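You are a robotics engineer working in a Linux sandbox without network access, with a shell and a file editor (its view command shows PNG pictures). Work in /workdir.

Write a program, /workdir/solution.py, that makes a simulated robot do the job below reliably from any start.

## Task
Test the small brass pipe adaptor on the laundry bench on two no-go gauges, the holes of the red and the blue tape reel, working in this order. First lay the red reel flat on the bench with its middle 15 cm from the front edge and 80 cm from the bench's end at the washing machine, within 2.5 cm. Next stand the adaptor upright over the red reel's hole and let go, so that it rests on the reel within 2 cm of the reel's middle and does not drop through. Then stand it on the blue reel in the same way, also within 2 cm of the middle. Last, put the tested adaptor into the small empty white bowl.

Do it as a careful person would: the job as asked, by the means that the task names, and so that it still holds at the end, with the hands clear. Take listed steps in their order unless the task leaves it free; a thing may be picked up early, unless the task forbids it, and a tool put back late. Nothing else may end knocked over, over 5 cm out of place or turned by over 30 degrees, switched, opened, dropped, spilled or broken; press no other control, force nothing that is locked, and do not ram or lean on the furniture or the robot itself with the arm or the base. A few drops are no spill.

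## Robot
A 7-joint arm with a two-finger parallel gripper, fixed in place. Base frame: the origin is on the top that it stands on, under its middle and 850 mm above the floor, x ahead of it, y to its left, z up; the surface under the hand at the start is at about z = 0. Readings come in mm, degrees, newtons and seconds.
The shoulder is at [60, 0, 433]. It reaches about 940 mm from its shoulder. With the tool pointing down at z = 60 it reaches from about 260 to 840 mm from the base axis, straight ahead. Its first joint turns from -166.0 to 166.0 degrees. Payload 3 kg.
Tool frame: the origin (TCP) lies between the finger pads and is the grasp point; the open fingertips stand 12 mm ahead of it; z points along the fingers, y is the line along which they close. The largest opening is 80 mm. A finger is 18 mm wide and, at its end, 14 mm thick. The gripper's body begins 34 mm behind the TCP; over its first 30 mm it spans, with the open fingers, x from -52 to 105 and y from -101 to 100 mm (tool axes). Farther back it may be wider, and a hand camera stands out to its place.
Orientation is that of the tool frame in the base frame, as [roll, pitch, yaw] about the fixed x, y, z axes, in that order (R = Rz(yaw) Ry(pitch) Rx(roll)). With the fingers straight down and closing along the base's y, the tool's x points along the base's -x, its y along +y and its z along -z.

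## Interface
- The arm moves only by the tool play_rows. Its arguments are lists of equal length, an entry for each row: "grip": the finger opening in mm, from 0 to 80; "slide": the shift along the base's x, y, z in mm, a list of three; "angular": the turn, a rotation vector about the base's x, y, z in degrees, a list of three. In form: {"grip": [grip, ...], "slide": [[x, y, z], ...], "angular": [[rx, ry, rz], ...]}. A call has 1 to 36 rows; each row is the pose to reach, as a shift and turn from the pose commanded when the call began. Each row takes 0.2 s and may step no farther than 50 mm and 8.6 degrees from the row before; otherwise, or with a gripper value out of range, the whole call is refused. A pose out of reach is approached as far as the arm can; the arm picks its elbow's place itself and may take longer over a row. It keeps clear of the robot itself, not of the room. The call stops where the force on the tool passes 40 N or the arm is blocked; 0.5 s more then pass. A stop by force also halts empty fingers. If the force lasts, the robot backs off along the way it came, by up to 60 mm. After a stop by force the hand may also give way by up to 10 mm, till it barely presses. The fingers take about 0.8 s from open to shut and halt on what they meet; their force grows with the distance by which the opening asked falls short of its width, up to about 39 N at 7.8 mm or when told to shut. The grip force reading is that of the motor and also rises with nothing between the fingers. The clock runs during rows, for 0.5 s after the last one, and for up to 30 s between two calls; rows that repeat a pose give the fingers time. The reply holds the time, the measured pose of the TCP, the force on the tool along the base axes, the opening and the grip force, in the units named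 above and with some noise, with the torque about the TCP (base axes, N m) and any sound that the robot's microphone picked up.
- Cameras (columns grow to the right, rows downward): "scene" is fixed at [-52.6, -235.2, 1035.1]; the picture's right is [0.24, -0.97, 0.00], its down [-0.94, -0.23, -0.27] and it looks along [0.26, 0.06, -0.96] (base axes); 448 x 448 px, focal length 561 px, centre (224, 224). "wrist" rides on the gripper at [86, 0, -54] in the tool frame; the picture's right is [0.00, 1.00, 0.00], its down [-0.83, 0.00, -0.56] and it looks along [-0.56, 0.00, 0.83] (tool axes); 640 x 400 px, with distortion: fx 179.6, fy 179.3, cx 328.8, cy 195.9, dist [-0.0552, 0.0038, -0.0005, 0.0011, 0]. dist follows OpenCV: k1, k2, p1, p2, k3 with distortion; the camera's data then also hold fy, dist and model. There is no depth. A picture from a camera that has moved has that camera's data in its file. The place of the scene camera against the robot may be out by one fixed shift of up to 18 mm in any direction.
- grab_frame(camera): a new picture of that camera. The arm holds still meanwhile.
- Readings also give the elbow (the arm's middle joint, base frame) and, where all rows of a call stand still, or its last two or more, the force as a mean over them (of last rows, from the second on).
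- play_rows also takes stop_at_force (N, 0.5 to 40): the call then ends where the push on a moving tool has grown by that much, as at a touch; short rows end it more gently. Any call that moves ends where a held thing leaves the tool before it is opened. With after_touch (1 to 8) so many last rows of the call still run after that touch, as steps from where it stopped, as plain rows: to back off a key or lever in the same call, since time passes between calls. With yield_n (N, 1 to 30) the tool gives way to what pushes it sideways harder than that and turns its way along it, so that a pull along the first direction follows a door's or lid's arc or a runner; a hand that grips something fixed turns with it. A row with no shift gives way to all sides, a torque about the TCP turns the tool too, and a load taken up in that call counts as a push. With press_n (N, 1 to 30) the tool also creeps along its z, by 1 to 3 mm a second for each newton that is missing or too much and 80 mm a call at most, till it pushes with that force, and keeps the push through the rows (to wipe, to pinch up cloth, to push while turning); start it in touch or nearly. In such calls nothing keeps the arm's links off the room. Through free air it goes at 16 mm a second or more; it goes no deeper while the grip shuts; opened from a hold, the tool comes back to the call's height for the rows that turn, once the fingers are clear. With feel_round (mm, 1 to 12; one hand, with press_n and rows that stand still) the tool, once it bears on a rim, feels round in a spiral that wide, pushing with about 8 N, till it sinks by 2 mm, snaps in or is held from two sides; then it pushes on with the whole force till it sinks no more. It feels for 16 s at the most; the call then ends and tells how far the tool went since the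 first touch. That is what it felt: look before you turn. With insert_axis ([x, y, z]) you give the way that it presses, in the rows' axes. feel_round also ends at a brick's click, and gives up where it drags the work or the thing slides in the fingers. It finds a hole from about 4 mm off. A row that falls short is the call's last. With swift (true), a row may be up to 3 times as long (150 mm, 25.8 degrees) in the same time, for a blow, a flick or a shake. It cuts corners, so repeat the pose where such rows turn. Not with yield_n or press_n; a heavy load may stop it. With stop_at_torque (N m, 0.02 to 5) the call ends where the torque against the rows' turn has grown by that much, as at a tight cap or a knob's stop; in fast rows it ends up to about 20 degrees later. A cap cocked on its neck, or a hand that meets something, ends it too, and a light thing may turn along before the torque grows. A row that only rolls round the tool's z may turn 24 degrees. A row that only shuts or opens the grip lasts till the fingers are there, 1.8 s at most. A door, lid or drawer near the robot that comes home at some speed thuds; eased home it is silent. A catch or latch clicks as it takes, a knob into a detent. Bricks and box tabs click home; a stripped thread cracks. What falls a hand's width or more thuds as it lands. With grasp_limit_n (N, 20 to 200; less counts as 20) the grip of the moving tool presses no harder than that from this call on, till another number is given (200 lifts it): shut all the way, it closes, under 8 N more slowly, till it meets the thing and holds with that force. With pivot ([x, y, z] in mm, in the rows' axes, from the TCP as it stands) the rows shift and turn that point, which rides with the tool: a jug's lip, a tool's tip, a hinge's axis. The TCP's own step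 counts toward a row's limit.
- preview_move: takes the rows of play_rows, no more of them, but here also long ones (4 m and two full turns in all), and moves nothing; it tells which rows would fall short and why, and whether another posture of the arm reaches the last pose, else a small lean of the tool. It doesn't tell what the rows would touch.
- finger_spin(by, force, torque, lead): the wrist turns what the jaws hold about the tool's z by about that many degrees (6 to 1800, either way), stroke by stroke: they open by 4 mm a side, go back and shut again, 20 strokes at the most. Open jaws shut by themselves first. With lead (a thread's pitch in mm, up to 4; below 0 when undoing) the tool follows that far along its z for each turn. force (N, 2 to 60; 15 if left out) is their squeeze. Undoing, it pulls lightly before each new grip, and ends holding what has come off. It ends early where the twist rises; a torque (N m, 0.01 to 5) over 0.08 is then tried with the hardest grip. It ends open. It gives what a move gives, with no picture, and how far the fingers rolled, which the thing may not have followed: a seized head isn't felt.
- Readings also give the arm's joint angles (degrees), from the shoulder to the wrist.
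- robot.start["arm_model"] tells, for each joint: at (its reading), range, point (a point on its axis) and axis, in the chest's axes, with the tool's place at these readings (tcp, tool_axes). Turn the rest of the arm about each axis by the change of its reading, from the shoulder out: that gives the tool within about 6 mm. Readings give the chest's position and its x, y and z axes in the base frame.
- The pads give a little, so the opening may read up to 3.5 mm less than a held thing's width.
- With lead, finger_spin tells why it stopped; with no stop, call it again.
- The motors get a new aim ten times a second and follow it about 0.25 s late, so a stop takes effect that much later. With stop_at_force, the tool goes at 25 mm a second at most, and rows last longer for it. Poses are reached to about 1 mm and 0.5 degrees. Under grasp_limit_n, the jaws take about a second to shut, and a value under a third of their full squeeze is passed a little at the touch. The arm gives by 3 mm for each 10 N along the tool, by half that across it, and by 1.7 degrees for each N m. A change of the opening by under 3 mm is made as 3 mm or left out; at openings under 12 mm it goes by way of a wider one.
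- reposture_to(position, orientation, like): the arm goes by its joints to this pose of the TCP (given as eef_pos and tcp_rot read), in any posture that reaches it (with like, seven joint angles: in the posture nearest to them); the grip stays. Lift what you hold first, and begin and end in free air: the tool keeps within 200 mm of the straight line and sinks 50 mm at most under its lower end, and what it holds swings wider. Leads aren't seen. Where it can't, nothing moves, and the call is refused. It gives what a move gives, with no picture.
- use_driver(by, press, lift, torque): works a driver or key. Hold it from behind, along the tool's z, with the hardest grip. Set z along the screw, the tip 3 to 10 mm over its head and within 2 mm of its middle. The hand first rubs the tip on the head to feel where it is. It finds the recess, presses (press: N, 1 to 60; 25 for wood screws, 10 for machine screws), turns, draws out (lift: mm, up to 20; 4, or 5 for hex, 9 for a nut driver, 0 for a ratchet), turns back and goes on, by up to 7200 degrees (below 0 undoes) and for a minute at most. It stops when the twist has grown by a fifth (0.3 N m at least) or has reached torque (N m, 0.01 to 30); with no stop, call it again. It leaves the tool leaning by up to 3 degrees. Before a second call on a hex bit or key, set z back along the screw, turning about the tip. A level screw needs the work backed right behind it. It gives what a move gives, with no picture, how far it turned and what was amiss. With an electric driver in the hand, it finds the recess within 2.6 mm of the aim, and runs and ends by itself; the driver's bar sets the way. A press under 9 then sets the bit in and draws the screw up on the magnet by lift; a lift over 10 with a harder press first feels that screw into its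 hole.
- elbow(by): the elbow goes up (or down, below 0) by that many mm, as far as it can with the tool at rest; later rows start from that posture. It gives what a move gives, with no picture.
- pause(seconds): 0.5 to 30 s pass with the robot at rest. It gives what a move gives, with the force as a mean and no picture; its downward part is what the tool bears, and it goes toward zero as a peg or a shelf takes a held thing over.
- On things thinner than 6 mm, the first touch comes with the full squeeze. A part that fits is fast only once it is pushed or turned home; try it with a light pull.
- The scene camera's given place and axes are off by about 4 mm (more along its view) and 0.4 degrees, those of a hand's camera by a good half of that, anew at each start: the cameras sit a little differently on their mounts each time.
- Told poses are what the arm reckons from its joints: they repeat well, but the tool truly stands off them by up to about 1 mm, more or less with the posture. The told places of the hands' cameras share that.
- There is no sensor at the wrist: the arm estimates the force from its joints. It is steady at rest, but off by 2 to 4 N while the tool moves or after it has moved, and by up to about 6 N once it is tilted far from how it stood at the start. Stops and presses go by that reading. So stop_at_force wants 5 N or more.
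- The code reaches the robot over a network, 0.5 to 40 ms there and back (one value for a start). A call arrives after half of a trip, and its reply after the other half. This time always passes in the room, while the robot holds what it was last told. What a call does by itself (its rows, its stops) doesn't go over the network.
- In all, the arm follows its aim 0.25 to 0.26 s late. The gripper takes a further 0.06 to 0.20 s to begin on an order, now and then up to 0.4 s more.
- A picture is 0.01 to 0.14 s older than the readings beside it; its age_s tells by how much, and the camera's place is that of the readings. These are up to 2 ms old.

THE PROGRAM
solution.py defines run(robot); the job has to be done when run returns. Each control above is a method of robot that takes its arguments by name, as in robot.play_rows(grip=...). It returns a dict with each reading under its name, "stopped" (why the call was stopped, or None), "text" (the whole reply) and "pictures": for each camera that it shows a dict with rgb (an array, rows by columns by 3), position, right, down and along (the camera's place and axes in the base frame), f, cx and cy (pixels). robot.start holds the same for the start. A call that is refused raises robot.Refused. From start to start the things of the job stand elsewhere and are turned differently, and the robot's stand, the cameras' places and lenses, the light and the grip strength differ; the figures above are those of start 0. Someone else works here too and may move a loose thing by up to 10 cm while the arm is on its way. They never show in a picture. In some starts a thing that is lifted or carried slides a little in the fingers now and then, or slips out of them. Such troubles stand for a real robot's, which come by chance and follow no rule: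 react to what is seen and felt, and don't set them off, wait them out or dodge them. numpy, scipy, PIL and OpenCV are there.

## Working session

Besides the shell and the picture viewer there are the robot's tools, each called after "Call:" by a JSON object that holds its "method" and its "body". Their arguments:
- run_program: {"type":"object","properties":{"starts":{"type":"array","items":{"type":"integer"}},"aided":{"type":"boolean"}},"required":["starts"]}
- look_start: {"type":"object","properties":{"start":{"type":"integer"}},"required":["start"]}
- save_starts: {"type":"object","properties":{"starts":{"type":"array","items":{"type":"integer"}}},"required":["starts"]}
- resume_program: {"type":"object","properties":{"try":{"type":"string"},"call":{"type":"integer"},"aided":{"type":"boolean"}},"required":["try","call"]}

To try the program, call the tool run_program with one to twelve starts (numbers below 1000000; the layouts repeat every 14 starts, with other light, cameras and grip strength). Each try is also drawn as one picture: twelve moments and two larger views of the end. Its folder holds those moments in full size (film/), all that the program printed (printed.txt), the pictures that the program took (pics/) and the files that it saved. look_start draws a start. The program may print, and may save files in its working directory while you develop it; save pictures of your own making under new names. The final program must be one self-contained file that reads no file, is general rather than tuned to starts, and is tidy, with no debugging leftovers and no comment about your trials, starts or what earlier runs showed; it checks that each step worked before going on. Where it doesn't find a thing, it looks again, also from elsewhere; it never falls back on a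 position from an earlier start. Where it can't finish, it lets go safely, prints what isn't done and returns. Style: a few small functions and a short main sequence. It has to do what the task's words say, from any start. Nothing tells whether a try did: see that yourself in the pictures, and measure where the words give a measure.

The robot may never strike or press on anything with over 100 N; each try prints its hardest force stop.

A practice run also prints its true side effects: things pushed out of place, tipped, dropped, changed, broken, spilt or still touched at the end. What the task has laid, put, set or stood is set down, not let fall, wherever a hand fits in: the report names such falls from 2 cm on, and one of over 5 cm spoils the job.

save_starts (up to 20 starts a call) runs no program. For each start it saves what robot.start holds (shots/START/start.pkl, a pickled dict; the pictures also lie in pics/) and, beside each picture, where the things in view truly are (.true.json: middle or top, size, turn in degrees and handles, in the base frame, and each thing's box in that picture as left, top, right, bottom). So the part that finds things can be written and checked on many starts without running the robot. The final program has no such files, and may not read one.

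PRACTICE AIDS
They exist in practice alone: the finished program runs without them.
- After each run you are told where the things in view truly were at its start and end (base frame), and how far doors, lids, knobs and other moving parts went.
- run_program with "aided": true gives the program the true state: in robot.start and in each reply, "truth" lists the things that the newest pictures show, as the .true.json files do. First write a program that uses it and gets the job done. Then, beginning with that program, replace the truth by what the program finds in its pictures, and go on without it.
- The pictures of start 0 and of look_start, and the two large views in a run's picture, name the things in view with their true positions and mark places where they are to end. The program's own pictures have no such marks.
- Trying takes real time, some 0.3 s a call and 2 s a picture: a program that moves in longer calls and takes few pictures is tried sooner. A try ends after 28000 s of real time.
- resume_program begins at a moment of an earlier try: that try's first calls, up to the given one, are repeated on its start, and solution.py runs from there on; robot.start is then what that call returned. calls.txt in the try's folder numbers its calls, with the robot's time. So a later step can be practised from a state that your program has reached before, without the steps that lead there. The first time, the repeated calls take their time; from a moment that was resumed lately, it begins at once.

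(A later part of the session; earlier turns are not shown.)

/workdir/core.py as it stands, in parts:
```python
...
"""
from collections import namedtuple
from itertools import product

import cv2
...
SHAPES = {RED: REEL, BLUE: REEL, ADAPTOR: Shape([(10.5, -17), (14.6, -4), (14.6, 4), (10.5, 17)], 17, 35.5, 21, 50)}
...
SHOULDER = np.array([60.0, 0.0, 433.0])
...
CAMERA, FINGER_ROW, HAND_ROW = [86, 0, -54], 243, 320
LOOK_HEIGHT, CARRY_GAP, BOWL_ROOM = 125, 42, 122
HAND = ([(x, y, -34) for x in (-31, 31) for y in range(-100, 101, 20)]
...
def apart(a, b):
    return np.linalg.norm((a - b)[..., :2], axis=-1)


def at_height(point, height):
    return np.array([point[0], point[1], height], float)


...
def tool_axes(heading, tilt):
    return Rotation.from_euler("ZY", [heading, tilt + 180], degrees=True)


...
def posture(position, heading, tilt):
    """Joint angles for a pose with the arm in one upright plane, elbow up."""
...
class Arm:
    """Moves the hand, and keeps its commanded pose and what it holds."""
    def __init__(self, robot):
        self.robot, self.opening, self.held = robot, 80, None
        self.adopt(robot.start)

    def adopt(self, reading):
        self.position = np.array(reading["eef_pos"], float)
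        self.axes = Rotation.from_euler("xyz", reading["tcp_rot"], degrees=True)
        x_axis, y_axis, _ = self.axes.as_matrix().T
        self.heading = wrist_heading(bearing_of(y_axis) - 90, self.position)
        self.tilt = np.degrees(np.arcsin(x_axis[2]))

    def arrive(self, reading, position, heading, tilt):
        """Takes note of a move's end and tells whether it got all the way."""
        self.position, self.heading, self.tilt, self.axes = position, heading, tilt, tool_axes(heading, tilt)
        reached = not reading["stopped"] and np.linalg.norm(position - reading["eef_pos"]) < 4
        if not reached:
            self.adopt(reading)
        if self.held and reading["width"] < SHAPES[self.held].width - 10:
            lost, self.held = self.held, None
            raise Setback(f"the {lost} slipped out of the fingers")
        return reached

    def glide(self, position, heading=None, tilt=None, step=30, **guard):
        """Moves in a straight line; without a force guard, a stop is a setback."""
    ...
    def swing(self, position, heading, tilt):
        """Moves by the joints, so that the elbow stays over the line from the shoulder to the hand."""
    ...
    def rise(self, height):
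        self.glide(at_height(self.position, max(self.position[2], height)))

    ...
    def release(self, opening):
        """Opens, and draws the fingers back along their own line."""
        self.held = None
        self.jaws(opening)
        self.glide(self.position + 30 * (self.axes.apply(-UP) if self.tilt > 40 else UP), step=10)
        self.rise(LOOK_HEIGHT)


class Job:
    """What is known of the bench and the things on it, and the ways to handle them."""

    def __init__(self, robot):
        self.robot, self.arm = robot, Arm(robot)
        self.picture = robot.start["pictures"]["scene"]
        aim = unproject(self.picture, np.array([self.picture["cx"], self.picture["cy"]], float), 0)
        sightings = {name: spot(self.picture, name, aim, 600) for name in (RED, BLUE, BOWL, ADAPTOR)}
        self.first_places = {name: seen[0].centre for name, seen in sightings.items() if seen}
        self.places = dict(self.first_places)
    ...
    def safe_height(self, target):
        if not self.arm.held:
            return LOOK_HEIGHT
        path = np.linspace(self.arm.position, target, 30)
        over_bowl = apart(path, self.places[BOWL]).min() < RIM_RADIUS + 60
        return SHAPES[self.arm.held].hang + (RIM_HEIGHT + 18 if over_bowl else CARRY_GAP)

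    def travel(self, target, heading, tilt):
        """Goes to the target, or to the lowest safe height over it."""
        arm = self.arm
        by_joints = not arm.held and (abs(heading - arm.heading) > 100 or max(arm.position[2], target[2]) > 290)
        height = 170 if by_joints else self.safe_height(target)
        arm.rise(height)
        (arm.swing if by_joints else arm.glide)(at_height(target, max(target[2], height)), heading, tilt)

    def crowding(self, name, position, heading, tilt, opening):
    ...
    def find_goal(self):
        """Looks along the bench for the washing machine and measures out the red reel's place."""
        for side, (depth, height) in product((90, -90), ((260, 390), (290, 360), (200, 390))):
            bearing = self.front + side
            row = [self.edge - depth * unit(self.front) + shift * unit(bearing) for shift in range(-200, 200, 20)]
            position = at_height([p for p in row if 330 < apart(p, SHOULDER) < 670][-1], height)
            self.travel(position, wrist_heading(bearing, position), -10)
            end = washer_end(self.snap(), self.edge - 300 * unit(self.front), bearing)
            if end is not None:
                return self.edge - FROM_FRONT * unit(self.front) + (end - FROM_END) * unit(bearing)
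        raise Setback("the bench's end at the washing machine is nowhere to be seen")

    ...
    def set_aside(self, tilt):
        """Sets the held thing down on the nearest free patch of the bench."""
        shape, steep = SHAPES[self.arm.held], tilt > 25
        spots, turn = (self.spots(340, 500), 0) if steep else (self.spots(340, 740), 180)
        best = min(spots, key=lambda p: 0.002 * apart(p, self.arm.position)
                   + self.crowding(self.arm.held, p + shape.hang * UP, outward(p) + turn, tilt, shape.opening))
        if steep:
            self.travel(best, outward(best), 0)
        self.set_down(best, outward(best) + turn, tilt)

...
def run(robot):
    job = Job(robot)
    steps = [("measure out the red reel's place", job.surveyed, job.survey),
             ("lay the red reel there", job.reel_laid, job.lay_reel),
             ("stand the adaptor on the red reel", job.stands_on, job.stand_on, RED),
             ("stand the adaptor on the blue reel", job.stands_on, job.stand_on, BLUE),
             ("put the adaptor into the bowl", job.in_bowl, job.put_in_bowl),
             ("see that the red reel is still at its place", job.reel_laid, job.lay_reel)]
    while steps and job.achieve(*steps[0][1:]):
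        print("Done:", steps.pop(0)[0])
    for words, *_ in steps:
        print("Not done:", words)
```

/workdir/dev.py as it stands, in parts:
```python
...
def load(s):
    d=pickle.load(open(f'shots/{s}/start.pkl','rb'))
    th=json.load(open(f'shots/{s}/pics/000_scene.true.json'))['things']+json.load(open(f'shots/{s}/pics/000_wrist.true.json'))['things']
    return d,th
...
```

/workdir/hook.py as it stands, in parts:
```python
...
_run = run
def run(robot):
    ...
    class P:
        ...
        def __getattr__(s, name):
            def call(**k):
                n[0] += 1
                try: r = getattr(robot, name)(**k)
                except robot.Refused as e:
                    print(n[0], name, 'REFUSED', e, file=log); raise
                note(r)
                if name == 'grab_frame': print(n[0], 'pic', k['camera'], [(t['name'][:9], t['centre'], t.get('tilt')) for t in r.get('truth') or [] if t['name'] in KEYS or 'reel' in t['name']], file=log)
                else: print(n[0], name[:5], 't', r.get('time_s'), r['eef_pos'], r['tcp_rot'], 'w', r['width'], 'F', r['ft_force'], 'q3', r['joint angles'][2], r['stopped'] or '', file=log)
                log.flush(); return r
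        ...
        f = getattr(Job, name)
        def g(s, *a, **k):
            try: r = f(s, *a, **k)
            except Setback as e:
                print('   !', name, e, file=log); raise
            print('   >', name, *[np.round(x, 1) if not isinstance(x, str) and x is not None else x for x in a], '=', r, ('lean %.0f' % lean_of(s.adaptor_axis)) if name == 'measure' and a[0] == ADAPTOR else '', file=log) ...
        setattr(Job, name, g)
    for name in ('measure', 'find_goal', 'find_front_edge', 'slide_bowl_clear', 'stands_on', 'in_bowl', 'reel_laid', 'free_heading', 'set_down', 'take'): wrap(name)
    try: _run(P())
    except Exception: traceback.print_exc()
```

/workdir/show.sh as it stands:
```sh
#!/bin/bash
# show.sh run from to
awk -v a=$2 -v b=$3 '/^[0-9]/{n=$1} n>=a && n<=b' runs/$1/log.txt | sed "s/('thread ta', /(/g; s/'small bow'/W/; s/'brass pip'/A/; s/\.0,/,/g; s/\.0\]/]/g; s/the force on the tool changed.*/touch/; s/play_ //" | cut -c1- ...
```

View /workdir/pics/a.png

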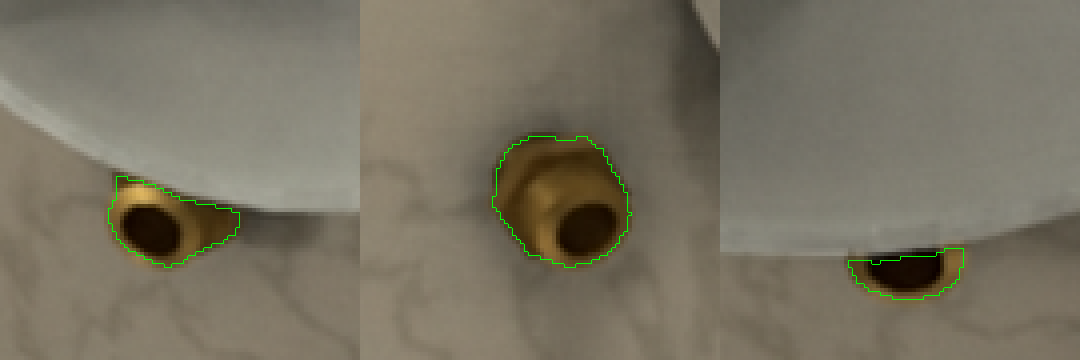

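```bash
cd /workdir; ./show.sh 020_start10 100 121 | grep -v " pic "; echo ...;  ./show.sh 020_start10 150 196 | grep -v " pic "; sed -n 150,160p runs/020_start10/calls.txt | cut -c1-300
```

```text
100 t 127.7 [441.1, 528.8, 77.4] [-180, 0, 54.3] w 19.9 F [-0.3, -0.8, -0.4] q3 5.1 
101 t 129.9 [405.7, 327.6, 77.8] [179.9, 0.1, 43.6] w 19.9 F [0.4, 1.2, 0.1] q3 1.7 
   > measure blue reel [431.  351.8   7.5] = [429.2 346.6   7.5] 
103 pause t 131.4 [405.8, 327.8, 77.8] [179.9, 0.1, 43.7] w 19.9 F [0.4, 1.3, 0.1] q3 1.7 
104 t 132.3 [404.4, 323.1, 77.4] [179.9, 0, 43.2] w 19.9 F [0.3, -0.1, -0.1] q3 1.6 
   > measure blue reel [429.2 346.6   7.5] = [429.3 346.6   7.5] 
106 t 133.4 [431.2, 344, 77.6] [179.9, 0.1, 43.1] w 19.9 F [-0.3, -1.2, 0] q3 2.3 
107 t 136.7 [432, 345, 50.1] [179.9, 0.1, 43.2] w 19.9 F [-0.4, -0.5, -0.1] q3 1.3 stopped in row 14: touch
108 t 137.8 [431.9, 345, 50] [179.9, 0.1, 43.2] w 50.0 F [-0.2, -0.5, -0.4] q3 1.3 
109 t 139.1 [431.1, 344.6, 79.8] [179.9, 0.1, 43.2] w 50.0 F [-0.2, 0, -0.4] q3 2.1 
110 t 140.2 [431.5, 345.1, 125.1] [179.9, 0, 43.2] w 50.0 F [-0.2, -2, 0.4] q3 3.7 
   > set_down [431.  344.8  15. ] 223.2 0.0 = None 
111 pause t 142.3 [431.5, 345.1, 125] [179.9, 0, 43.2] w 50.0 F [0.2, -2, 0.5] q3 3.7 
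112 t 143.6 [466.4, 275.7, 125] [-180, 0, 34.1] w 50.0 F [0.1, 0.9, 0.4] q3 1.2 
114 t 145.3 [364.2, 385.4, 124.6] [-180, 0, 51.8] w 50.0 F [-0.1, -1.1, 0.4] q3 4.3 
   > measure adaptor [431.  344.8  32. ] = [425.9 348.5  27.5] lean 19
   > stands_on blue reel = False 
116 t 146.6 [364.5, 384.6, 170] [-180, -0.2, 51.6] w 50.0 F [0.6, 0.1, 0.5] q3 6.6 
117 repos t 153.4 [422, 351.3, 169.8] [-179.9, 0.2, 139.7] w 50.0 F [0.6, -0.6, 1.4] q3 -1.4 
118 t 154.3 [422.1, 351.2, 169.7] [-179.9, 0.2, 139.7] w 40.1 F [0.8, -0.2, 1.1] q3 -1.4 
119 t 155.6 [422.2, 351.6, 82.2] [-179.9, 0.2, 139.7] w 40.1 F [0.8, -1.2, 1.7] q3 -0.9 
121 t 157.9 [422, 351.6, 42.2] [-179.9, 0.2, 139.7] w 40.1 F [0.3, -0.6, 1.1] q3 -0.8 
...
150 t 198.6 [426.1, 334, 50.3] [-179.9, -0.5, 43] w 19.9 F [-0.2, -0.8, 1.8] q3 -16.3 stopped in row 14: touch
151 t 199.7 [426.1, 334, 50.3] [-179.9, -0.5, 43] w 50.0 F [-0.4, -0.7, 1.1] q3 -16.3 
152 t 201.8 [426.2, 333.6, 79.6] [-179.9, -1, 43.1] w 50.0 F [0, -0.4, 0.6] q3 -11.6 
153 t 203.2 [425.3, 332.8, 79.5] [-179.9, -1.1, 43.1] w 50.0 F [0.4, 0.3, 0.7] q3 -11.6 
   > set_down [432.  337.2  15. ] 223.2 0.0 = None 
154 pause t 205.2 [425.3, 332.7, 79.6] [-179.9, -1.1, 43.1] w 50.0 F [0.2, 0.3, 0.2] q3 -11.6 
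155 t 206.1 [423.4, 331.7, 101.7] [179.6, -2, 43.1] w 50.0 F [0.3, 0.8, -0.4] q3 -12.6 
156 t 206.9 [423.1, 331, 112] [180, -2.5, 43.1] w 50.0 F [-0.1, -0.4, 0] q3 -12.5 
157 t 207.8 [436.6, 308.9, 116] [179.9, -2, 40] w 50.0 F [-0.4, 0.3, 0.3] q3 -13.4 
158 t 209.0 [465.2, 267.5, 124.1] [179.9, -2.5, 39.6] w 50.0 F [1, 0.3, 0.3] q3 -13.2 
160 t 210.2 [411.5, 325.7, 123.5] [179.9, -2, 45.7] w 50.0 F [1.1, -1.2, 1] q3 -13.3 
161 t 211.6 [365.5, 377.4, 124] [179.9, -2.5, 45.7] w 50.0 F [0.4, -0.9, 0.9] q3 -14.9 
   > measure adaptor [432.  337.2  32. ] = [425.  334.2  31.8] lean 3
   > stands_on blue reel = True 
163 t 212.6 [365.5, 377.4, 124] [180, -2.5, 45.7] w 50.0 F [0.6, -0.7, 0.7] q3 -14.9 
164 t 213.3 [370.6, 382.9, 122.9] [179.9, -2.9, 45.7] w 50.0 F [0.7, -0.8, 0.2] q3 -12.0 
   > measure bowl [648.7 718.9  64. ] = None 
167 t 214.4 [370.3, 383.2, 125.3] [-179.8, -3.3, 45.7] w 50.0 F [0.3, -0.5, 0.1] q3 -11.8 
168 t 215.1 [382.3, 397.1, 123.6] [-179.8, -4.7, 46.2] w 50.0 F [-0.5, -1.5, 1.2] q3 -11.9 
169 t 215.8 [386.6, 403.1, 122.5] [-179.8, -5.6, 46.2] w 50.0 F [-1.1, -0.5, 1.2] q3 -12.0 
   > measure bowl [650.6 728.3  64. ] = None 
171 t 216.8 [386.6, 403.4, 125.3] [-179.8, -5.6, 46.2] w 50.0 F [0.1, -0.1, 0.7] q3 -12.1 
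172 t 217.5 [382.3, 393.2, 139.7] [-179.8, -5.7, 46.2] w 50.0 F [0.2, -0.6, 1.3] q3 -12.4 
173 t 218.6 [368.1, 359.2, 193.9] [-179.8, -6.4, 46.2] w 50.0 F [-0.6, 0.4, 0.6] q3 -15.4 
175 t 219.4 [369.9, 361.2, 194.7] [-179.8, -6.3, 46.2] w 50.0 F [-0.7, 0, 0.7] q3 -15.5 
176 t 220.1 [376.1, 365.9, 196.5] [-179.9, -7.3, 46.2] w 50.0 F [-0.5, -1, 1.5] q3 -15.5 
178 t 221.5 [319, 300.3, 230.7] [180, -4, 47.7] w 50.0 F [-0.6, 0.3, 1.2] q3 -24.3 
179 t 222.8 [274.7, 251.2, 259.8] [180, -4, 47.7] w 50.0 F [-0.8, -1, 0.7] q3 -54.6 
181 t 223.9 [305.5, 275, 261.7] [-179.8, -5.9, 47.7] w 50.0 F [-0.4, -1.4, 0.8] q3 -41.2 
182 t 224.6 [314.3, 281.5, 262] [-179.9, -6.2, 47.7] w 50.0 F [0.1, -1.2, -0.3] q3 -40.7 
184 t 225.6 [290.6, 281.9, 260.1] [179.8, -5.4, 50.6] w 50.0 F [1.6, -0.3, 0] q3 -41.0 
185 t 226.9 [224, 286.6, 260.2] [-179.7, -5.5, 50.6] w 50.0 F [0.7, -1.5, 0.7] q3 -60.9 
187 t 229.1 [79, 228.9, 124.3] [-179.9, 18, 85.6] w 50.0 F [-0.7, 0, 1] q3 -32.0 
   > measure bowl [ 70.6 128.3  64. ] = None 
   ! in_bowl the bowl is nowhere to be seen
189 t 231.4 [272, 386, 123.8] [179.9, 1.9, 72.5] w 50.0 F [-1.5, -1.1, 1.2] q3 -13.8 
190 t 232.2 [278.8, 391.2, 122.4] [-179.9, 1.2, 72.5] w 50.0 F [-1, -0.9, 0.8] q3 -13.5 
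   > measure bowl [648.7 718.9  64. ] = None 
193 t 233.3 [278.7, 391, 124.8] [-179.9, 1.2, 72.5] w 50.0 F [-0.9, -1.1, 1] q3 -13.6 
194 t 234.2 [300.3, 408.2, 123.8] [179.8, -1.3, 70.7] w 50.0 F [0.1, -0.5, -0.1] q3 -13.7 
195 t 234.9 [306.7, 412.9, 122.8] [179.6, -1.7, 70.7] w 50.0 F [-0.5, -0.4, 0] q3 -13.8 
   > measure bowl [650.6 728.3  64. ] = None 
150 198.6 s play_rows
151 199.7 s play_rows
152 201.8 s play_rows
153 203.2 s play_rows
154 205.2 s pause
155 206.1 s play_rows
156 206.9 s play_rows
157 207.8 s play_rows
158 209.0 s play_rows
159 209.0 s grab_frame
160 210.2 s play_rows
```

```bash
cd /workdir; cp solution.py sol_020.py; (cat core.py; cat <<'E'

def run(robot):
    r = robot.start
    print(r['joint angles'], r['eef_pos'], r['tcp_rot'])
    print([j['range'] for j in r['arm_model']['joints']] if 'arm_model' in r else list(r))
    a = Arm(robot)
    print('like', posture(a.position, a.heading, a.tilt).round())
    r = robot.play_rows(grip=[50]*3, slide=[[0,0,15],[0,0,30],[0,0,45]], angular=[[0,0,0]]*3)
    print(r['text'])
    a.adopt(r)
    a.opening = 50
    p = at_height(a.position, 170)
    r = robot.reposture_to(position=p.tolist(), like=posture(p, a.heading, 0).tolist(), orientation=tool_axes(a.heading, 0).as_euler("xyz", degrees=True).tolist())
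    print(r['text'])
E
) > solution.py; python3 -c "
import pickle;d=pickle.load(open('/workdir/shots/0/start.pkl','rb'));print(d['arm_model'])"
```

```text
{'at': [0.13, -60.55, -0.04, 154.89, 0.61, 125.03, 1.4], 'range': [[-164.0, 164.0], [-99.0, 99.0], [-164.0, 164.0], [6.0, 174.0], [-164.0, 164.0], [-33.0, 179.0], [-209.0, 119.0]], 'point': [[60.0, 0.0, 0.0], [60.0, 0.0, 0.0], [-215.2, -0.6, 155.4], [-174.6, -0.6, 227.2], [214.5, 0.1, 280.4], [214.5, 0.1, 280.4], [214.7, 1.7, 141.9]], 'axis': [[0.0, 0.0, 1.0], [-0.0023, 1.0, 0.0], [-0.8708, -0.002, 0.4916], [-0.002, 1.0, 0.0006], [0.9971, 0.002, -0.0757], [-0.0012, 0.9999, 0.0113], [-0.6343, 0.008, -0.773]], 'slides': [False, False, False, False, False, False, False], 'tcp': [151.3, 2.5, 64.6], 'tool_axes': [[-0.7729, 0.0163, 0.6344], [0.0177, 0.9998, -0.0042], [-0.6343, 0.008, -0.773]]}
```

Call:
{"method": "resume_program", "body": {"try": "020_start10", "call": 153}}

```text
start 10: the program crashed; ended at 203 s after 0 calls; force stops 0; side effects: none; picture: runs/021_start10/film.png
truly, at the start (base frame, mm): thread tape reel middle [312.0, 356.0, 8.0], turned 38.0 degrees; laundry bench top [576.0, 265.0, 0.0], turned -135.0 degrees; brass pipe fitting middle [298.0, 239.0, 17.0], turned 118.0 degrees; thread tape reel middle [431.0, 347.0, 8.0], turned -135.0 degrees; small bowl middle [630.0, 694.0, 33.0], turned -10.0 degrees; stain brush middle [449.0, 216.0, 17.0], turned -127.0 degrees; rechargeable battery middle [512.0, 286.0, 7.0], turned -135.0 degrees; olive soap bar middle [375.0, 134.0, 15.0], turned -141.0 degrees; rechargeable battery middle [579.0, 332.0, 7.0], turned -135.0 degrees
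truly, at the end (base frame, mm): thread tape reel middle [429.0, 432.0, 8.0], turned 32.0 degrees; laundry bench top [576.0, 265.0, 0.0], turned -135.0 degrees; brass pipe fitting middle [427.0, 334.0, 32.0], turned -13.0 degrees; thread tape reel middle [428.0, 344.0, 8.0], turned -150.0 degrees; small bowl middle [652.0, 719.0, 33.0], turned -14.0 degrees; rechargeable battery middle [512.0, 286.0, 7.0], turned -135.0 degrees; stain brush middle [449.0, 216.0, 17.0], turned -127.0 degrees; rechargeable battery middle [579.0, 332.0, 7.0], turned -135.0 degrees; olive soap bar middle [375.0, 134.0, 15.0], turned -141.0 degrees; right charger spring contact middle [596.0, 176.0, 23.0], slid to -0.0 (shut 0.0, open 4.0); left charger spring contact middle [630.0, 210.0, 23.0], slid to -0.0 (shut 0.0, open 4.0); battery charger middle [636.0, 170.0, 16.0], turned -135.0 degrees; bangle middle [707.0, 453.0, 4.0], turned -135.0 degrees; dosing cup middle [304.0, 35.0, 49.0], turned -135.0 degrees; dosing scale tare button middle [431.0, -56.0, 19.0], slid to -0.0 (shut 0.0, open 2.0); dosing scale middle [530.0, -78.0, 9.0], turned -135.0 degrees
truly, parts that move: dosing scale tare button slides from 0 (shut) to 2 (open) mm: -0 at the start, -0 to -0 on the way, -0 at the end; washing liquid dispenser pump slides from 0 (shut) to 13 (open) mm: -0 at the start, -0 to -0 on the way, -0 at the end; right arm of the reading glasses turns from 0 (shut) to 92 (open) degrees: -0 at the start, -0 to -0 on the way, -0 at the end; hand washer crank turns from 0 (shut) to 360 (open) degrees: 0 at the start, 0 to 0 on the way, 0 at the end; ultrasonic bath lid turns from 0 (shut) to 105 (open) degrees: -0 at the start, -0 to -0 on the way, -0 at the end; right charger spring contact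 slides from 0 (shut) to 4 (open) mm: -0 at the start, -0 to -0 on the way, -0 at the end; left charger spring contact slides from 0 (shut) to 4 (open) mm: -0 at the start, -0 to -0 on the way, -0 at the end
[49.6, 52.2, -11.6, 95.7, -162.8, -32.8, -15.0] [425.6, 333.0, 79.5] [-179.9, -1.1, 43.1]
Traceback (most recent call last):
  File "solution.py", line 696, in run
    print([j['range'] for j in r['arm_model']['joints']] if 'arm_model' in r else list(r))
                               ~~~~~~~~~~~~~~^^^^^^^^^^
KeyError: 'joints'
```

```bash
cd /workdir; cp core.py core_v3.py; python3 - <<'E'
s=open('core.py').read()
def rep(a,b):
    global s
    assert s.count(a)==1,(s.count(a),a)
    s=s.replace(a,b)
rep("""        self.robot, self.opening, self.held = robot, 80, None
""","""        self.robot, self.opening, self.held, self.twisted = robot, 80, None, False
""")
rep("""        reached = not reading["stopped"] and np.linalg.norm(position - reading["eef_pos"]) < 4
""","""        self.twisted = max(abs(reading["joint angles"][joint]) for joint in (2, 4)) > 90
        reached = not reading["stopped"] and np.linalg.norm(position - reading["eef_pos"]) < 4
""")
rep('''        """Goes to the target, or to the lowest safe height over it."""
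        arm = self.arm
        by_joints = not arm.held and (abs(heading - arm.heading) > 100 or max(arm.position[2], target[2]) > 290)
        height = 170 if by_joints else self.safe_height(target)
        arm.rise(height)
        (arm.swing if by_joints else arm.glide)(at_height(target, max(target[2], height)), heading, tilt)
''','''        """Goes to the target, or to a safe height over it: low and straight where it can, else by the joints."""
        arm, height = self.arm, self.safe_height(target)
        if arm.held or (abs(heading - arm.heading) <= 100 and max(arm.position[2], target[2]) <= 290):
            arm.rise(height)
            if arm.glide(at_height(target, max(target[2], height)), heading, tilt) and not arm.twisted:
                return
        arm.rise(SWING_HEIGHT)
        arm.swing(at_height(target, max(target[2], SWING_HEIGHT)), heading, tilt)
''')
rep("LOOK_HEIGHT, CARRY_GAP, BOWL_ROOM = 125, 42, 122","LOOK_HEIGHT, SWING_HEIGHT, CARRY_GAP, BOWL_ROOM = 125, 170, 42, 122")
rep("shape, steep = SHAPES[self.arm.held], tilt > 25","shape, steep = SHAPES[self.arm.held], tilt > 10")
rep("""            position = at_height([p for p in row if 330 < apart(p, SHOULDER) < 670][-1], height)
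""","""            in_reach = [p for p in row if 330 < apart(p, SHOULDER) < 670] or [self.hub]
            position = at_height(in_reach[-1], height)
""")
rep("""        self.rise(LOOK_HEIGHT)


class Job:""","""        self.rise(LOOK_HEIGHT)

    def let_go(self):
        \"\"\"Lowers what it still holds till that touches down, and opens.\"\"\"
        with suppress(Setback, self.robot.Refused):
            if self.held:
                self.glide(at_height(self.position, 7), step=2.5, stop_at_force=7)
                self.release(SHAPES[self.held].opening)
            self.rise(LOOK_HEIGHT)


class Job:""")
rep("from collections import namedtuple\n","from collections import namedtuple\nfrom contextlib import suppress\n")
rep("""    for words, *_ in steps:
""","""    job.arm.let_go()
    for words, *_ in steps:
""")
open('core.py','w').write(s)
h=open('hook.py').read()
h=h.replace("""'q3', r['joint angles'][2],""","""'q356', [round(r['joint angles'][i]) for i in (2,4,5)],""")
h=h.replace("""    try: _run(P())""","""    glide = Arm.glide
    def gl(s, *a, **k):
        r = glide(s, *a, **k)
        if not r and 'stop_at_force' not in k: print('   ! SHORT', a, s.position, file=log)
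        if s.twisted: print('   ! TWISTED', file=log)
        return r
    Arm.glide = gl
    try: _run(P())""")
open('hook.py','w').write(h)
E
(cat core.py scen.py; echo "scenario('tip')"; cat hook.py) > solution.py; python3 -c "import ast;ast.parse(open('/workdir/solution.py').read())"
```

```text
(no output)
```

Call:
{"method": "run_program", "body": {"starts": [10,3,5,6,12,13], "aided": true}}

```text
start 10: the program ran to its end; ended at 233 s after 175 calls; force stops 0; side effects: none; picture: runs/022_start10/film.png
truly, at the start (base frame, mm): thread tape reel middle [312.0, 356.0, 8.0], turned 38.0 degrees; laundry bench top [576.0, 265.0, 0.0], turned -135.0 degrees; brass pipe fitting middle [298.0, 239.0, 17.0], turned 118.0 degrees; thread tape reel middle [431.0, 347.0, 8.0], turned -135.0 degrees; small bowl middle [630.0, 694.0, 33.0], turned -10.0 degrees; stain brush middle [449.0, 216.0, 17.0], turned -127.0 degrees; rechargeable battery middle [512.0, 286.0, 7.0], turned -135.0 degrees; olive soap bar middle [375.0, 134.0, 15.0], turned -141.0 degrees; rechargeable battery middle [579.0, 332.0, 7.0], turned -135.0 degrees
truly, at the end (base frame, mm): thread tape reel middle [428.0, 432.0, 8.0], turned 33.0 degrees; laundry bench top [576.0, 265.0, 0.0], turned -135.0 degrees; brass pipe fitting middle [601.0, 670.0, 22.0], turned 128.0 degrees; thread tape reel middle [421.0, 342.0, 8.0], turned -130.0 degrees; small bowl middle [626.0, 691.0, 33.0], turned -10.0 degrees; rechargeable battery middle [512.0, 286.0, 7.0], turned -135.0 degrees; stain brush middle [449.0, 216.0, 17.0], turned -127.0 degrees; rechargeable battery middle [579.0, 332.0, 7.0], turned -135.0 degrees; finger ring middle [629.0, 417.0, 4.0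], turned -135.0 degrees; olive soap bar middle [375.0, 134.0, 15.0], turned -141.0 degrees; left charger spring contact middle [630.0, 210.0, 23.0], slid to -0.0 (shut 0.0, open 4.0); right charger spring contact middle [596.0, 176.0, 23.0], slid to -0.0 (shut 0.0, open 4.0); bangle middle [707.0, 453.0, 4.0], turned -135.0 degrees; battery charger middle [636.0, 170.0, 16.0], turned -135.0 degrees; dosing cup middle [304.0, 35.0, 49.0], turned -135.0 degrees; reading glasses middle [810.0, 562.0, 8.0], turned -131.0 degrees
truly, parts that move: dosing scale tare button slides from 0 (shut) to 2 (open) mm: -0 at the start, -0 to -0 on the way, -0 at the end; washing liquid dispenser pump slides from 0 (shut) to 13 (open) mm: -0 at the start, -0 to -0 on the way, -0 at the end; right charger spring contact slides from 0 (shut) to 4 (open) mm: -0 at the start, -0 to -0 on the way, -0 at the end; right arm of the reading glasses turns from 0 (shut) to 92 (open) degrees: -0 at the start, -0 to -0 on the way, -0 at the end; ultrasonic bath lid turns from 0 (shut) to 105 (open) degrees: -0 at the start, -0 to -0 on the way, -0 at the end; left arm of the reading glasses turns from 0 (shut) to 92 (open) degrees: -0 at the start, -0 to -0 on the way, -0 at the end; ultrasonic start button slides from 0 (shut) to 3 (open) mm: -0 at the start, -0 to -0 on the way, -0 at the end; left charger spring contact slides from 0 (shut) to 4 (open) mm: -0 at the start, -0 to -0 on the way, -0 at the end
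Done: measure out the red reel's place
Done: lay the red reel there
Done: stand the adaptor on the red reel
Done: stand the adaptor on the blue reel
Done: put the adaptor into the bowl
Done: see that the red reel is still at its place

start 3: the program ran to its end; ended at 264 s after 200 calls; force stops 0; side effects: none; picture: runs/022_start3/film.png
truly, at the start (base frame, mm): thread tape reel middle [297.0, 364.0, 8.0], turned -49.0 degrees; laundry bench top [576.0, 265.0, 0.0], turned -135.0 degrees; brass pipe fitting middle [308.0, 449.0, 17.0], turned 80.0 degrees; thread tape reel middle [431.0, 347.0, 8.0], turned -135.0 degrees; small bowl middle [677.0, 628.0, 33.0], turned -12.0 degrees; olive soap bar middle [375.0, 134.0, 15.0], turned -141.0 degrees; dosing cup middle [304.0, 35.0, 49.0], turned -135.0 degrees; stain brush middle [449.0, 216.0, 17.0], turned -127.0 degrees; washing liquid dispenser pump middle [410.0, -212.0, 202.0], slid to -0.0 (shut 0.0, open 13.0); dosing scale tare button middle [431.0, -56.0, 19.0], slid to -0.0 (shut 0.0, open 2.0); rechargeable battery middle [512.0, 286.0, 7.0], turned -135.0 degrees; battery charger middle [636.0, 170.0, 16.0], turned -135.0 degrees; battery charger plug middle [769.0, -48.0, 210.0], turned -135.0 degrees; dosing scale middle [530.0, -78.0, 9.0], turned -135.0 degrees; rechargeable battery middle [579.0, 332.0, 7.0], turned -135.0 degrees
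truly, at the end (base frame, mm): thread tape reel middle [436.0, 437.0, 8.0], turned -80.0 degrees; laundry bench top [576.0, 265.0, 0.0], turned -135.0 degrees; brass pipe fitting middle [637.0, 667.0, 21.0], turned 93.0 degrees; thread tape reel middle [426.0, 343.0, 8.0], turned -152.0 degrees; small bowl middle [653.0, 685.0, 33.0], turned -15.0 degrees; rechargeable battery middle [512.0, 286.0, 7.0], turned -135.0 degrees; rechargeable battery middle [579.0, 332.0, 7.0], turned -135.0 degrees; stain brush middle [449.0, 216.0, 17.0], turned -127.0 degrees; finger ring middle [629.0, 417.0, 4.0], turned -135.0 degrees; olive soap bar middle [375.0, 134.0, 15.0], turned -141.0 degrees; left charger spring contact middle [630.0, 210.0, 23.0], slid to -0.0 (shut 0.0, open 4.0); right charger spring contact middle [596.0, 176.0, 23.0], slid to -0.0 (shut 0.0, open 4.0); bangle middle [707.0, 453.0, 4.0], turned -135.0 degrees; battery charger middle [636.0, 170.0, 16.0], turned -135.0 degrees; dosing cup middle [304.0, 35.0, 49.0], turned -135.0 degrees; reading glasses middle [810.0, 562.0, 8.0], turned -131.0 degrees
truly, parts that move: washing liquid dispenser pump slides from 0 (shut) to 13 (open) mm: -0 at the start, -0 to -0 on the way, -0 at the end; dosing scale tare button slides from 0 (shut) to 2 (open) mm: -0 at the start, -0 to -0 on the way, -0 at the end; right charger spring contact slides from 0 (shut) to 4 (open) mm: -0 at the start, -0 to -0 on the way, -0 at the end; right arm of the reading glasses turns from 0 (shut) to 92 (open) degrees: -0 at the start, -0 to -0 on the way, -0 at the end; left arm of the reading glasses turns from 0 (shut) to 92 (open) degrees: -0 at the start, -0 to -0 on the way, -0 at the end; ultrasonic start button slides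 from 0 (shut) to 3 (open) mm: -0 at the start, -0 to -0 on the way, -0 at the end; ultrasonic bath lid turns from 0 (shut) to 105 (open) degrees: -0 at the start, -0 to -0 on the way, -0 at the end; hand washer crank turns from 0 (shut) to 360 (open) degrees: 0 at the start, 0 to 0 on the way, 0 at the end
Done: measure out the red reel's place
Done: lay the red reel there
Done: stand the adaptor on the red reel
Done: stand the adaptor on the blue reel
Done: put the adaptor into the bowl
Done: see that the red reel is still at its place

start 5: the program ran to its end; ended at 221 s after 170 calls; force stops 0; side effects: none; picture: runs/022_start5/film.png
truly, at the start (base frame, mm): thread tape reel middle [358.0, 378.0, 8.0], turned -36.0 degrees; laundry bench top [576.0, 265.0, 0.0], turned -135.0 degrees; brass pipe fitting middle [491.0, 538.0, 17.0], turned -171.0 degrees; thread tape reel middle [436.0, 323.0, 8.0], turned 122.0 degrees; small bowl middle [561.0, 647.0, 33.0], turned -165.0 degrees; stain brush middle [449.0, 216.0, 17.0], turned -127.0 degrees; rechargeable battery middle [512.0, 286.0, 7.0], turned -135.0 degrees; olive soap bar middle [375.0, 134.0, 15.0], turned -141.0 degrees; rechargeable battery middle [579.0, 332.0, 7.0], turned -135.0 degrees; dosing cup middle [304.0, 35.0, 49.0], turned -135.0 degrees; battery charger middle [636.0, 170.0, 16.0], turned -135.0 degrees; finger ring middle [629.0, 417.0, 4.0], turned -135.0 degrees
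truly, at the end (base frame, mm): thread tape reel middle [439.0, 438.0, 8.0], turned -45.0 degrees; laundry bench top [576.0, 265.0, 0.0], turned -135.0 degrees; brass pipe fitting middle [562.0, 648.0, 21.0], turned 33.0 degrees; thread tape reel middle [436.0, 324.0, 8.0], turned 122.0 degrees; small bowl middle [561.0, 647.0, 33.0], turned -165.0 degrees; rechargeable battery middle [512.0, 286.0, 7.0], turned -135.0 degrees; rechargeable battery middle [579.0, 332.0, 7.0], turned -135.0 degrees; stain brush middle [449.0, 216.0, 17.0], turned -127.0 degrees; finger ring middle [629.0, 417.0, 4.0], turned -135.0 degrees; olive soap bar middle [375.0, 134.0, 15.0], turned -141.0 degrees; left charger spring contact middle [630.0, 210.0, 23.0], slid to -0.0 (shut 0.0, open 4.0); right charger spring contact middle [596.0, 176.0, 23.0], slid to -0.0 (shut 0.0, open 4.0); bangle middle [707.0, 453.0, 4.0], turned -135.0 degrees; battery charger middle [636.0, 170.0, 16.0], turned -135.0 degrees; dosing cup middle [304.0, 35.0, 49.0], turned -135.0 degrees; reading glasses middle [810.0, 562.0, 8.0], turned -131.0 degrees
truly, parts that move: dosing scale tare button slides from 0 (shut) to 2 (open) mm: -0 at the start, -0 to -0 on the way, -0 at the end; right charger spring contact slides from 0 (shut) to 4 (open) mm: -0 at the start, -0 to -0 on the way, -0 at the end; washing liquid dispenser pump slides from 0 (shut) to 13 (open) mm: -0 at the start, -0 to -0 on the way, -0 at the end; right arm of the reading glasses turns from 0 (shut) to 92 (open) degrees: -0 at the start, -0 to -0 on the way, -0 at the end; left arm of the reading glasses turns from 0 (shut) to 92 (open) degrees: -0 at the start, -0 to -0 on the way, -0 at the end; ultrasonic start button slides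 from 0 (shut) to 3 (open) mm: -0 at the start, -0 to -0 on the way, -0 at the end; ultrasonic bath lid turns from 0 (shut) to 105 (open) degrees: -0 at the start, -0 to -0 on the way, -0 at the end; left charger spring contact slides from 0 (shut) to 4 (open) mm: -0 at the start, -0 to -0 on the way, -0 at the end
Done: measure out the red reel's place
Setback: the red reel has been moved
Done: lay the red reel there
Done: stand the adaptor on the red reel
Setback: the fingers missed the adaptor
Setback: the fingers missed the adaptor
Done: stand the adaptor on the blue reel
Done: put the adaptor into the bowl
Done: see that the red reel is still at its place

start 6: the program ran to its end; ended at 262 s after 197 calls; force stops 0; side effects: none; picture: runs/022_start6/film.png
truly, at the start (base frame, mm): thread tape reel middle [318.0, 389.0, 8.0], turned -135.0 degrees; laundry bench top [612.0, 301.0, 0.0], turned -135.0 degrees; brass pipe fitting middle [240.0, 339.0, 17.0], turned 99.0 degrees; thread tape reel middle [456.0, 366.0, 8.0], turned -144.0 degrees; small bowl middle [617.0, 587.0, 33.0], turned -18.0 degrees; stain brush middle [484.0, 251.0, 17.0], turned -127.0 degrees; rechargeable battery middle [547.0, 321.0, 7.0], turned -135.0 degrees; olive soap bar middle [410.0, 170.0, 15.0], turned -141.0 degrees
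truly, at the end (base frame, mm): thread tape reel middle [470.0, 471.0, 8.0], turned -103.0 degrees; laundry bench top [612.0, 301.0, 0.0], turned -135.0 degrees; brass pipe fitting middle [616.0, 592.0, 21.0], turned -110.0 degrees; thread tape reel middle [456.0, 365.0, 8.0], turned -145.0 degrees; small bowl middle [617.0, 587.0, 33.0], turned -18.0 degrees; rechargeable battery middle [547.0, 321.0, 7.0], turned -135.0 degrees; rechargeable battery middle [615.0, 367.0, 7.0], turned -135.0 degrees; stain brush middle [484.0, 251.0, 17.0], turned -127.0 degrees; finger ring middle [665.0, 453.0, 4.0], turned -135.0 degrees; olive soap bar middle [410.0, 170.0, 15.0], turned -141.0 degrees; left charger spring contact middle [665.0, 246.0, 23.0], slid to -0.0 (shut 0.0, open 4.0); right charger spring contact middle [631.0, 212.0, 23.0], slid to -0.0 (shut 0.0, open 4.0); bangle middle [742.0, 488.0, 4.0], turned -135.0 degrees; battery charger middle [672.0, 205.0, 16.0], turned -135.0 degrees; dosing cup middle [339.0, 71.0, 49.0], turned -135.0 degrees; reading glasses middle [845.0, 598.0, 8.0], turned -131.0 degrees
truly, parts that move: dosing scale tare button slides from 0 (shut) to 2 (open) mm: -0 at the start, -0 to -0 on the way, -0 at the end; washing liquid dispenser pump slides from 0 (shut) to 13 (open) mm: -0 at the start, -0 to -0 on the way, -0 at the end; right arm of the reading glasses turns from 0 (shut) to 92 (open) degrees: -0 at the start, -0 to -0 on the way, -0 at the end; left arm of the reading glasses turns from 0 (shut) to 92 (open) degrees: -0 at the start, -0 to -0 on the way, -0 at the end; ultrasonic bath lid turns from 0 (shut) to 105 (open) degrees: -0 at the start, -0 to -0 on the way, -0 at the end; left charger spring contact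 slides from 0 (shut) to 4 (open) mm: -0 at the start, -0 to -0 on the way, -0 at the end; right charger spring contact slides from 0 (shut) to 4 (open) mm: -0 at the start, -0 to -0 on the way, -0 at the end; top mending drawer slides from 0 (shut) to 430 (open) mm: 0 at the start, 0 to 0 on the way, 0 at the end
Done: measure out the red reel's place
Done: lay the red reel there
Done: stand the adaptor on the red reel
Done: stand the adaptor on the blue reel
Done: put the adaptor into the bowl
Done: see that the red reel is still at its place

start 12: the program ran to its end; ended at 260 s after 198 calls; force stops 0; side effects: none; picture: runs/022_start12/film.png
truly, at the start (base frame, mm): thread tape reel middle [304.0, 389.0, 8.0], turned 173.0 degrees; laundry bench top [612.0, 301.0, 0.0], turned -135.0 degrees; brass pipe fitting middle [366.0, 313.0, 17.0], turned -98.0 degrees; thread tape reel middle [442.0, 384.0, 8.0], turned 8.0 degrees; small bowl middle [588.0, 652.0, 33.0], turned 127.0 degrees; stain brush middle [484.0, 251.0, 17.0], turned -127.0 degrees; rechargeable battery middle [547.0, 321.0, 7.0], turned -135.0 degrees; olive soap bar middle [410.0, 170.0, 15.0], turned -141.0 degrees; rechargeable battery middle [615.0, 367.0, 7.0], turned -135.0 degrees; dosing cup middle [339.0, 71.0, 49.0], turned -135.0 degrees; finger ring middle [665.0, 453.0, 4.0], turned -135.0 degrees; battery charger middle [672.0, 205.0, 16.0], turned -135.0 degrees
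truly, at the end (base frame, mm): thread tape reel middle [480.0, 475.0, 8.0], turned 178.0 degrees; laundry bench top [612.0, 301.0, 0.0], turned -135.0 degrees; brass pipe fitting middle [601.0, 675.0, 17.0], turned -31.0 degrees; thread tape reel middle [434.0, 386.0, 8.0], turned 3.0 degrees; small bowl middle [589.0, 653.0, 33.0], turned 127.0 degrees; rechargeable battery middle [547.0, 321.0, 7.0], turned -135.0 degrees; rechargeable battery middle [615.0, 367.0, 7.0], turned -135.0 degrees; stain brush middle [484.0, 251.0, 17.0], turned -127.0 degrees; finger ring middle [665.0, 453.0, 4.0], turned -135.0 degrees; olive soap bar middle [410.0, 170.0, 15.0], turned -141.0 degrees; left charger spring contact middle [665.0, 246.0, 23.0], slid to -0.0 (shut 0.0, open 4.0); right charger spring contact middle [631.0, 212.0, 23.0], slid to -0.0 (shut 0.0, open 4.0); bangle middle [742.0, 488.0, 4.0], turned -135.0 degrees; battery charger middle [672.0, 205.0, 16.0], turned -135.0 degrees; dosing cup middle [339.0, 71.0, 49.0], turned -135.0 degrees; reading glasses middle [845.0, 598.0, 8.0], turned -131.0 degrees
truly, parts that move: dosing scale tare button slides from 0 (shut) to 2 (open) mm: -0 at the start, -0 to -0 on the way, -0 at the end; washing liquid dispenser pump slides from 0 (shut) to 13 (open) mm: -0 at the start, -0 to -0 on the way, -0 at the end; right arm of the reading glasses turns from 0 (shut) to 92 (open) degrees: -0 at the start, -0 to -0 on the way, -0 at the end; left arm of the reading glasses turns from 0 (shut) to 92 (open) degrees: -0 at the start, -0 to -0 on the way, -0 at the end; ultrasonic start button slides from 0 (shut) to 3 (open) mm: -0 at the start, -0 to -0 on the way, -0 at the end; ultrasonic bath lid turns from 0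 (shut) to 105 (open) degrees: -0 at the start, -0 to -0 on the way, -0 at the end; left charger spring contact slides from 0 (shut) to 4 (open) mm: -0 at the start, -0 to -0 on the way, -0 at the end; right charger spring contact slides from 0 (shut) to 4 (open) mm: -0 at the start, -0 to -0 on the way, -0 at the end
Done: measure out the red reel's place
Done: lay the red reel there
Done: stand the adaptor on the red reel
Done: stand the adaptor on the blue reel
Done: put the adaptor into the bowl
Done: see that the red reel is still at its place

start 13: the program ran to its end; ended at 270 s after 198 calls; force stops 0; side effects: none; picture: runs/022_start13/film.png
truly, at the start (base frame, mm): thread tape reel middle [337.0, 337.0, 8.0], turned -131.0 degrees; laundry bench top [576.0, 265.0, 0.0], turned -135.0 degrees; brass pipe fitting middle [463.0, 605.0, 17.0], turned -158.0 degrees; thread tape reel middle [477.0, 353.0, 8.0], turned 42.0 degrees; small bowl middle [613.0, 578.0, 33.0], turned -84.0 degrees; stain brush middle [449.0, 216.0, 17.0], turned -127.0 degrees; olive soap bar middle [375.0, 134.0, 15.0], turned -141.0 degrees; dosing cup middle [304.0, 35.0, 49.0], turned -135.0 degrees; rechargeable battery middle [512.0, 286.0, 7.0], turned -135.0 degrees; battery charger middle [636.0, 170.0, 16.0], turned -135.0 degrees; battery charger plug middle [769.0, -48.0, 210.0], turned -135.0 degrees; dosing scale tare button middle [431.0, -56.0, 19.0], slid to -0.0 (shut 0.0, open 2.0); washing liquid dispenser pump middle [410.0, -212.0, 202.0], slid to -0.0 (shut 0.0, open 13.0); rechargeable battery middle [579.0, 332.0, 7.0], turned -135.0 degrees; dosing scale middle [530.0, -78.0, 9.0], turned -135.0 degrees; battery charger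 cord middle [745.0, 12.0, 44.0]
truly, at the end (base frame, mm): thread tape reel middle [436.0, 436.0, 8.0], turned -111.0 degrees; laundry bench top [576.0, 265.0, 0.0], turned -135.0 degrees; brass pipe fitting middle [614.0, 578.0, 21.0], turned -36.0 degrees; thread tape reel middle [474.0, 353.0, 8.0], turned 51.0 degrees; small bowl middle [613.0, 578.0, 33.0], turned -84.0 degrees; rechargeable battery middle [512.0, 286.0, 7.0], turned -135.0 degrees; rechargeable battery middle [579.0, 332.0, 7.0], turned -135.0 degrees; stain brush middle [449.0, 216.0, 17.0], turned -127.0 degrees; finger ring middle [629.0, 417.0, 4.0], turned -135.0 degrees; olive soap bar middle [375.0, 134.0, 15.0], turned -141.0 degrees; left charger spring contact middle [630.0, 210.0, 23.0], slid to -0.0 (shut 0.0, open 4.0); right charger spring contact middle [596.0, 176.0, 23.0], slid to -0.0 (shut 0.0, open 4.0); bangle middle [707.0, 453.0, 4.0], turned -135.0 degrees; battery charger middle [636.0, 170.0, 16.0], turned -135.0 degrees; dosing cup middle [304.0, 35.0, 49.0], turned -135.0 degrees; reading glasses middle [810.0, 562.0, 8.0], turned -131.0 degrees
truly, parts that move: dosing scale tare button slides from 0 (shut) to 2 (open) mm: -0 at the start, -0 to -0 on the way, -0 at the end; washing liquid dispenser pump slides from 0 (shut) to 13 (open) mm: -0 at the start, -0 to -0 on the way, -0 at the end; right charger spring contact slides from 0 (shut) to 4 (open) mm: -0 at the start, -0 to -0 on the way, -0 at the end; right arm of the reading glasses turns from 0 (shut) to 92 (open) degrees: -0 at the start, -0 to -0 on the way, -0 at the end; left arm of the reading glasses turns from 0 (shut) to 92 (open) degrees: -0 at the start, -0 to -0 on the way, -0 at the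 end; ultrasonic start button slides from 0 (shut) to 3 (open) mm: -0 at the start, -0 to -0 on the way, -0 at the end; left charger spring contact slides from 0 (shut) to 4 (open) mm: -0 at the start, -0 to -0 on the way, -0 at the end; top mending drawer slides from 0 (shut) to 430 (open) mm: 0 at the start, 0 to 0 on the way, 0 at the end
Done: measure out the red reel's place
Done: lay the red reel there
Done: stand the adaptor on the red reel
Done: stand the adaptor on the blue reel
Done: put the adaptor into the bowl
Done: see that the red reel is still at its place
```

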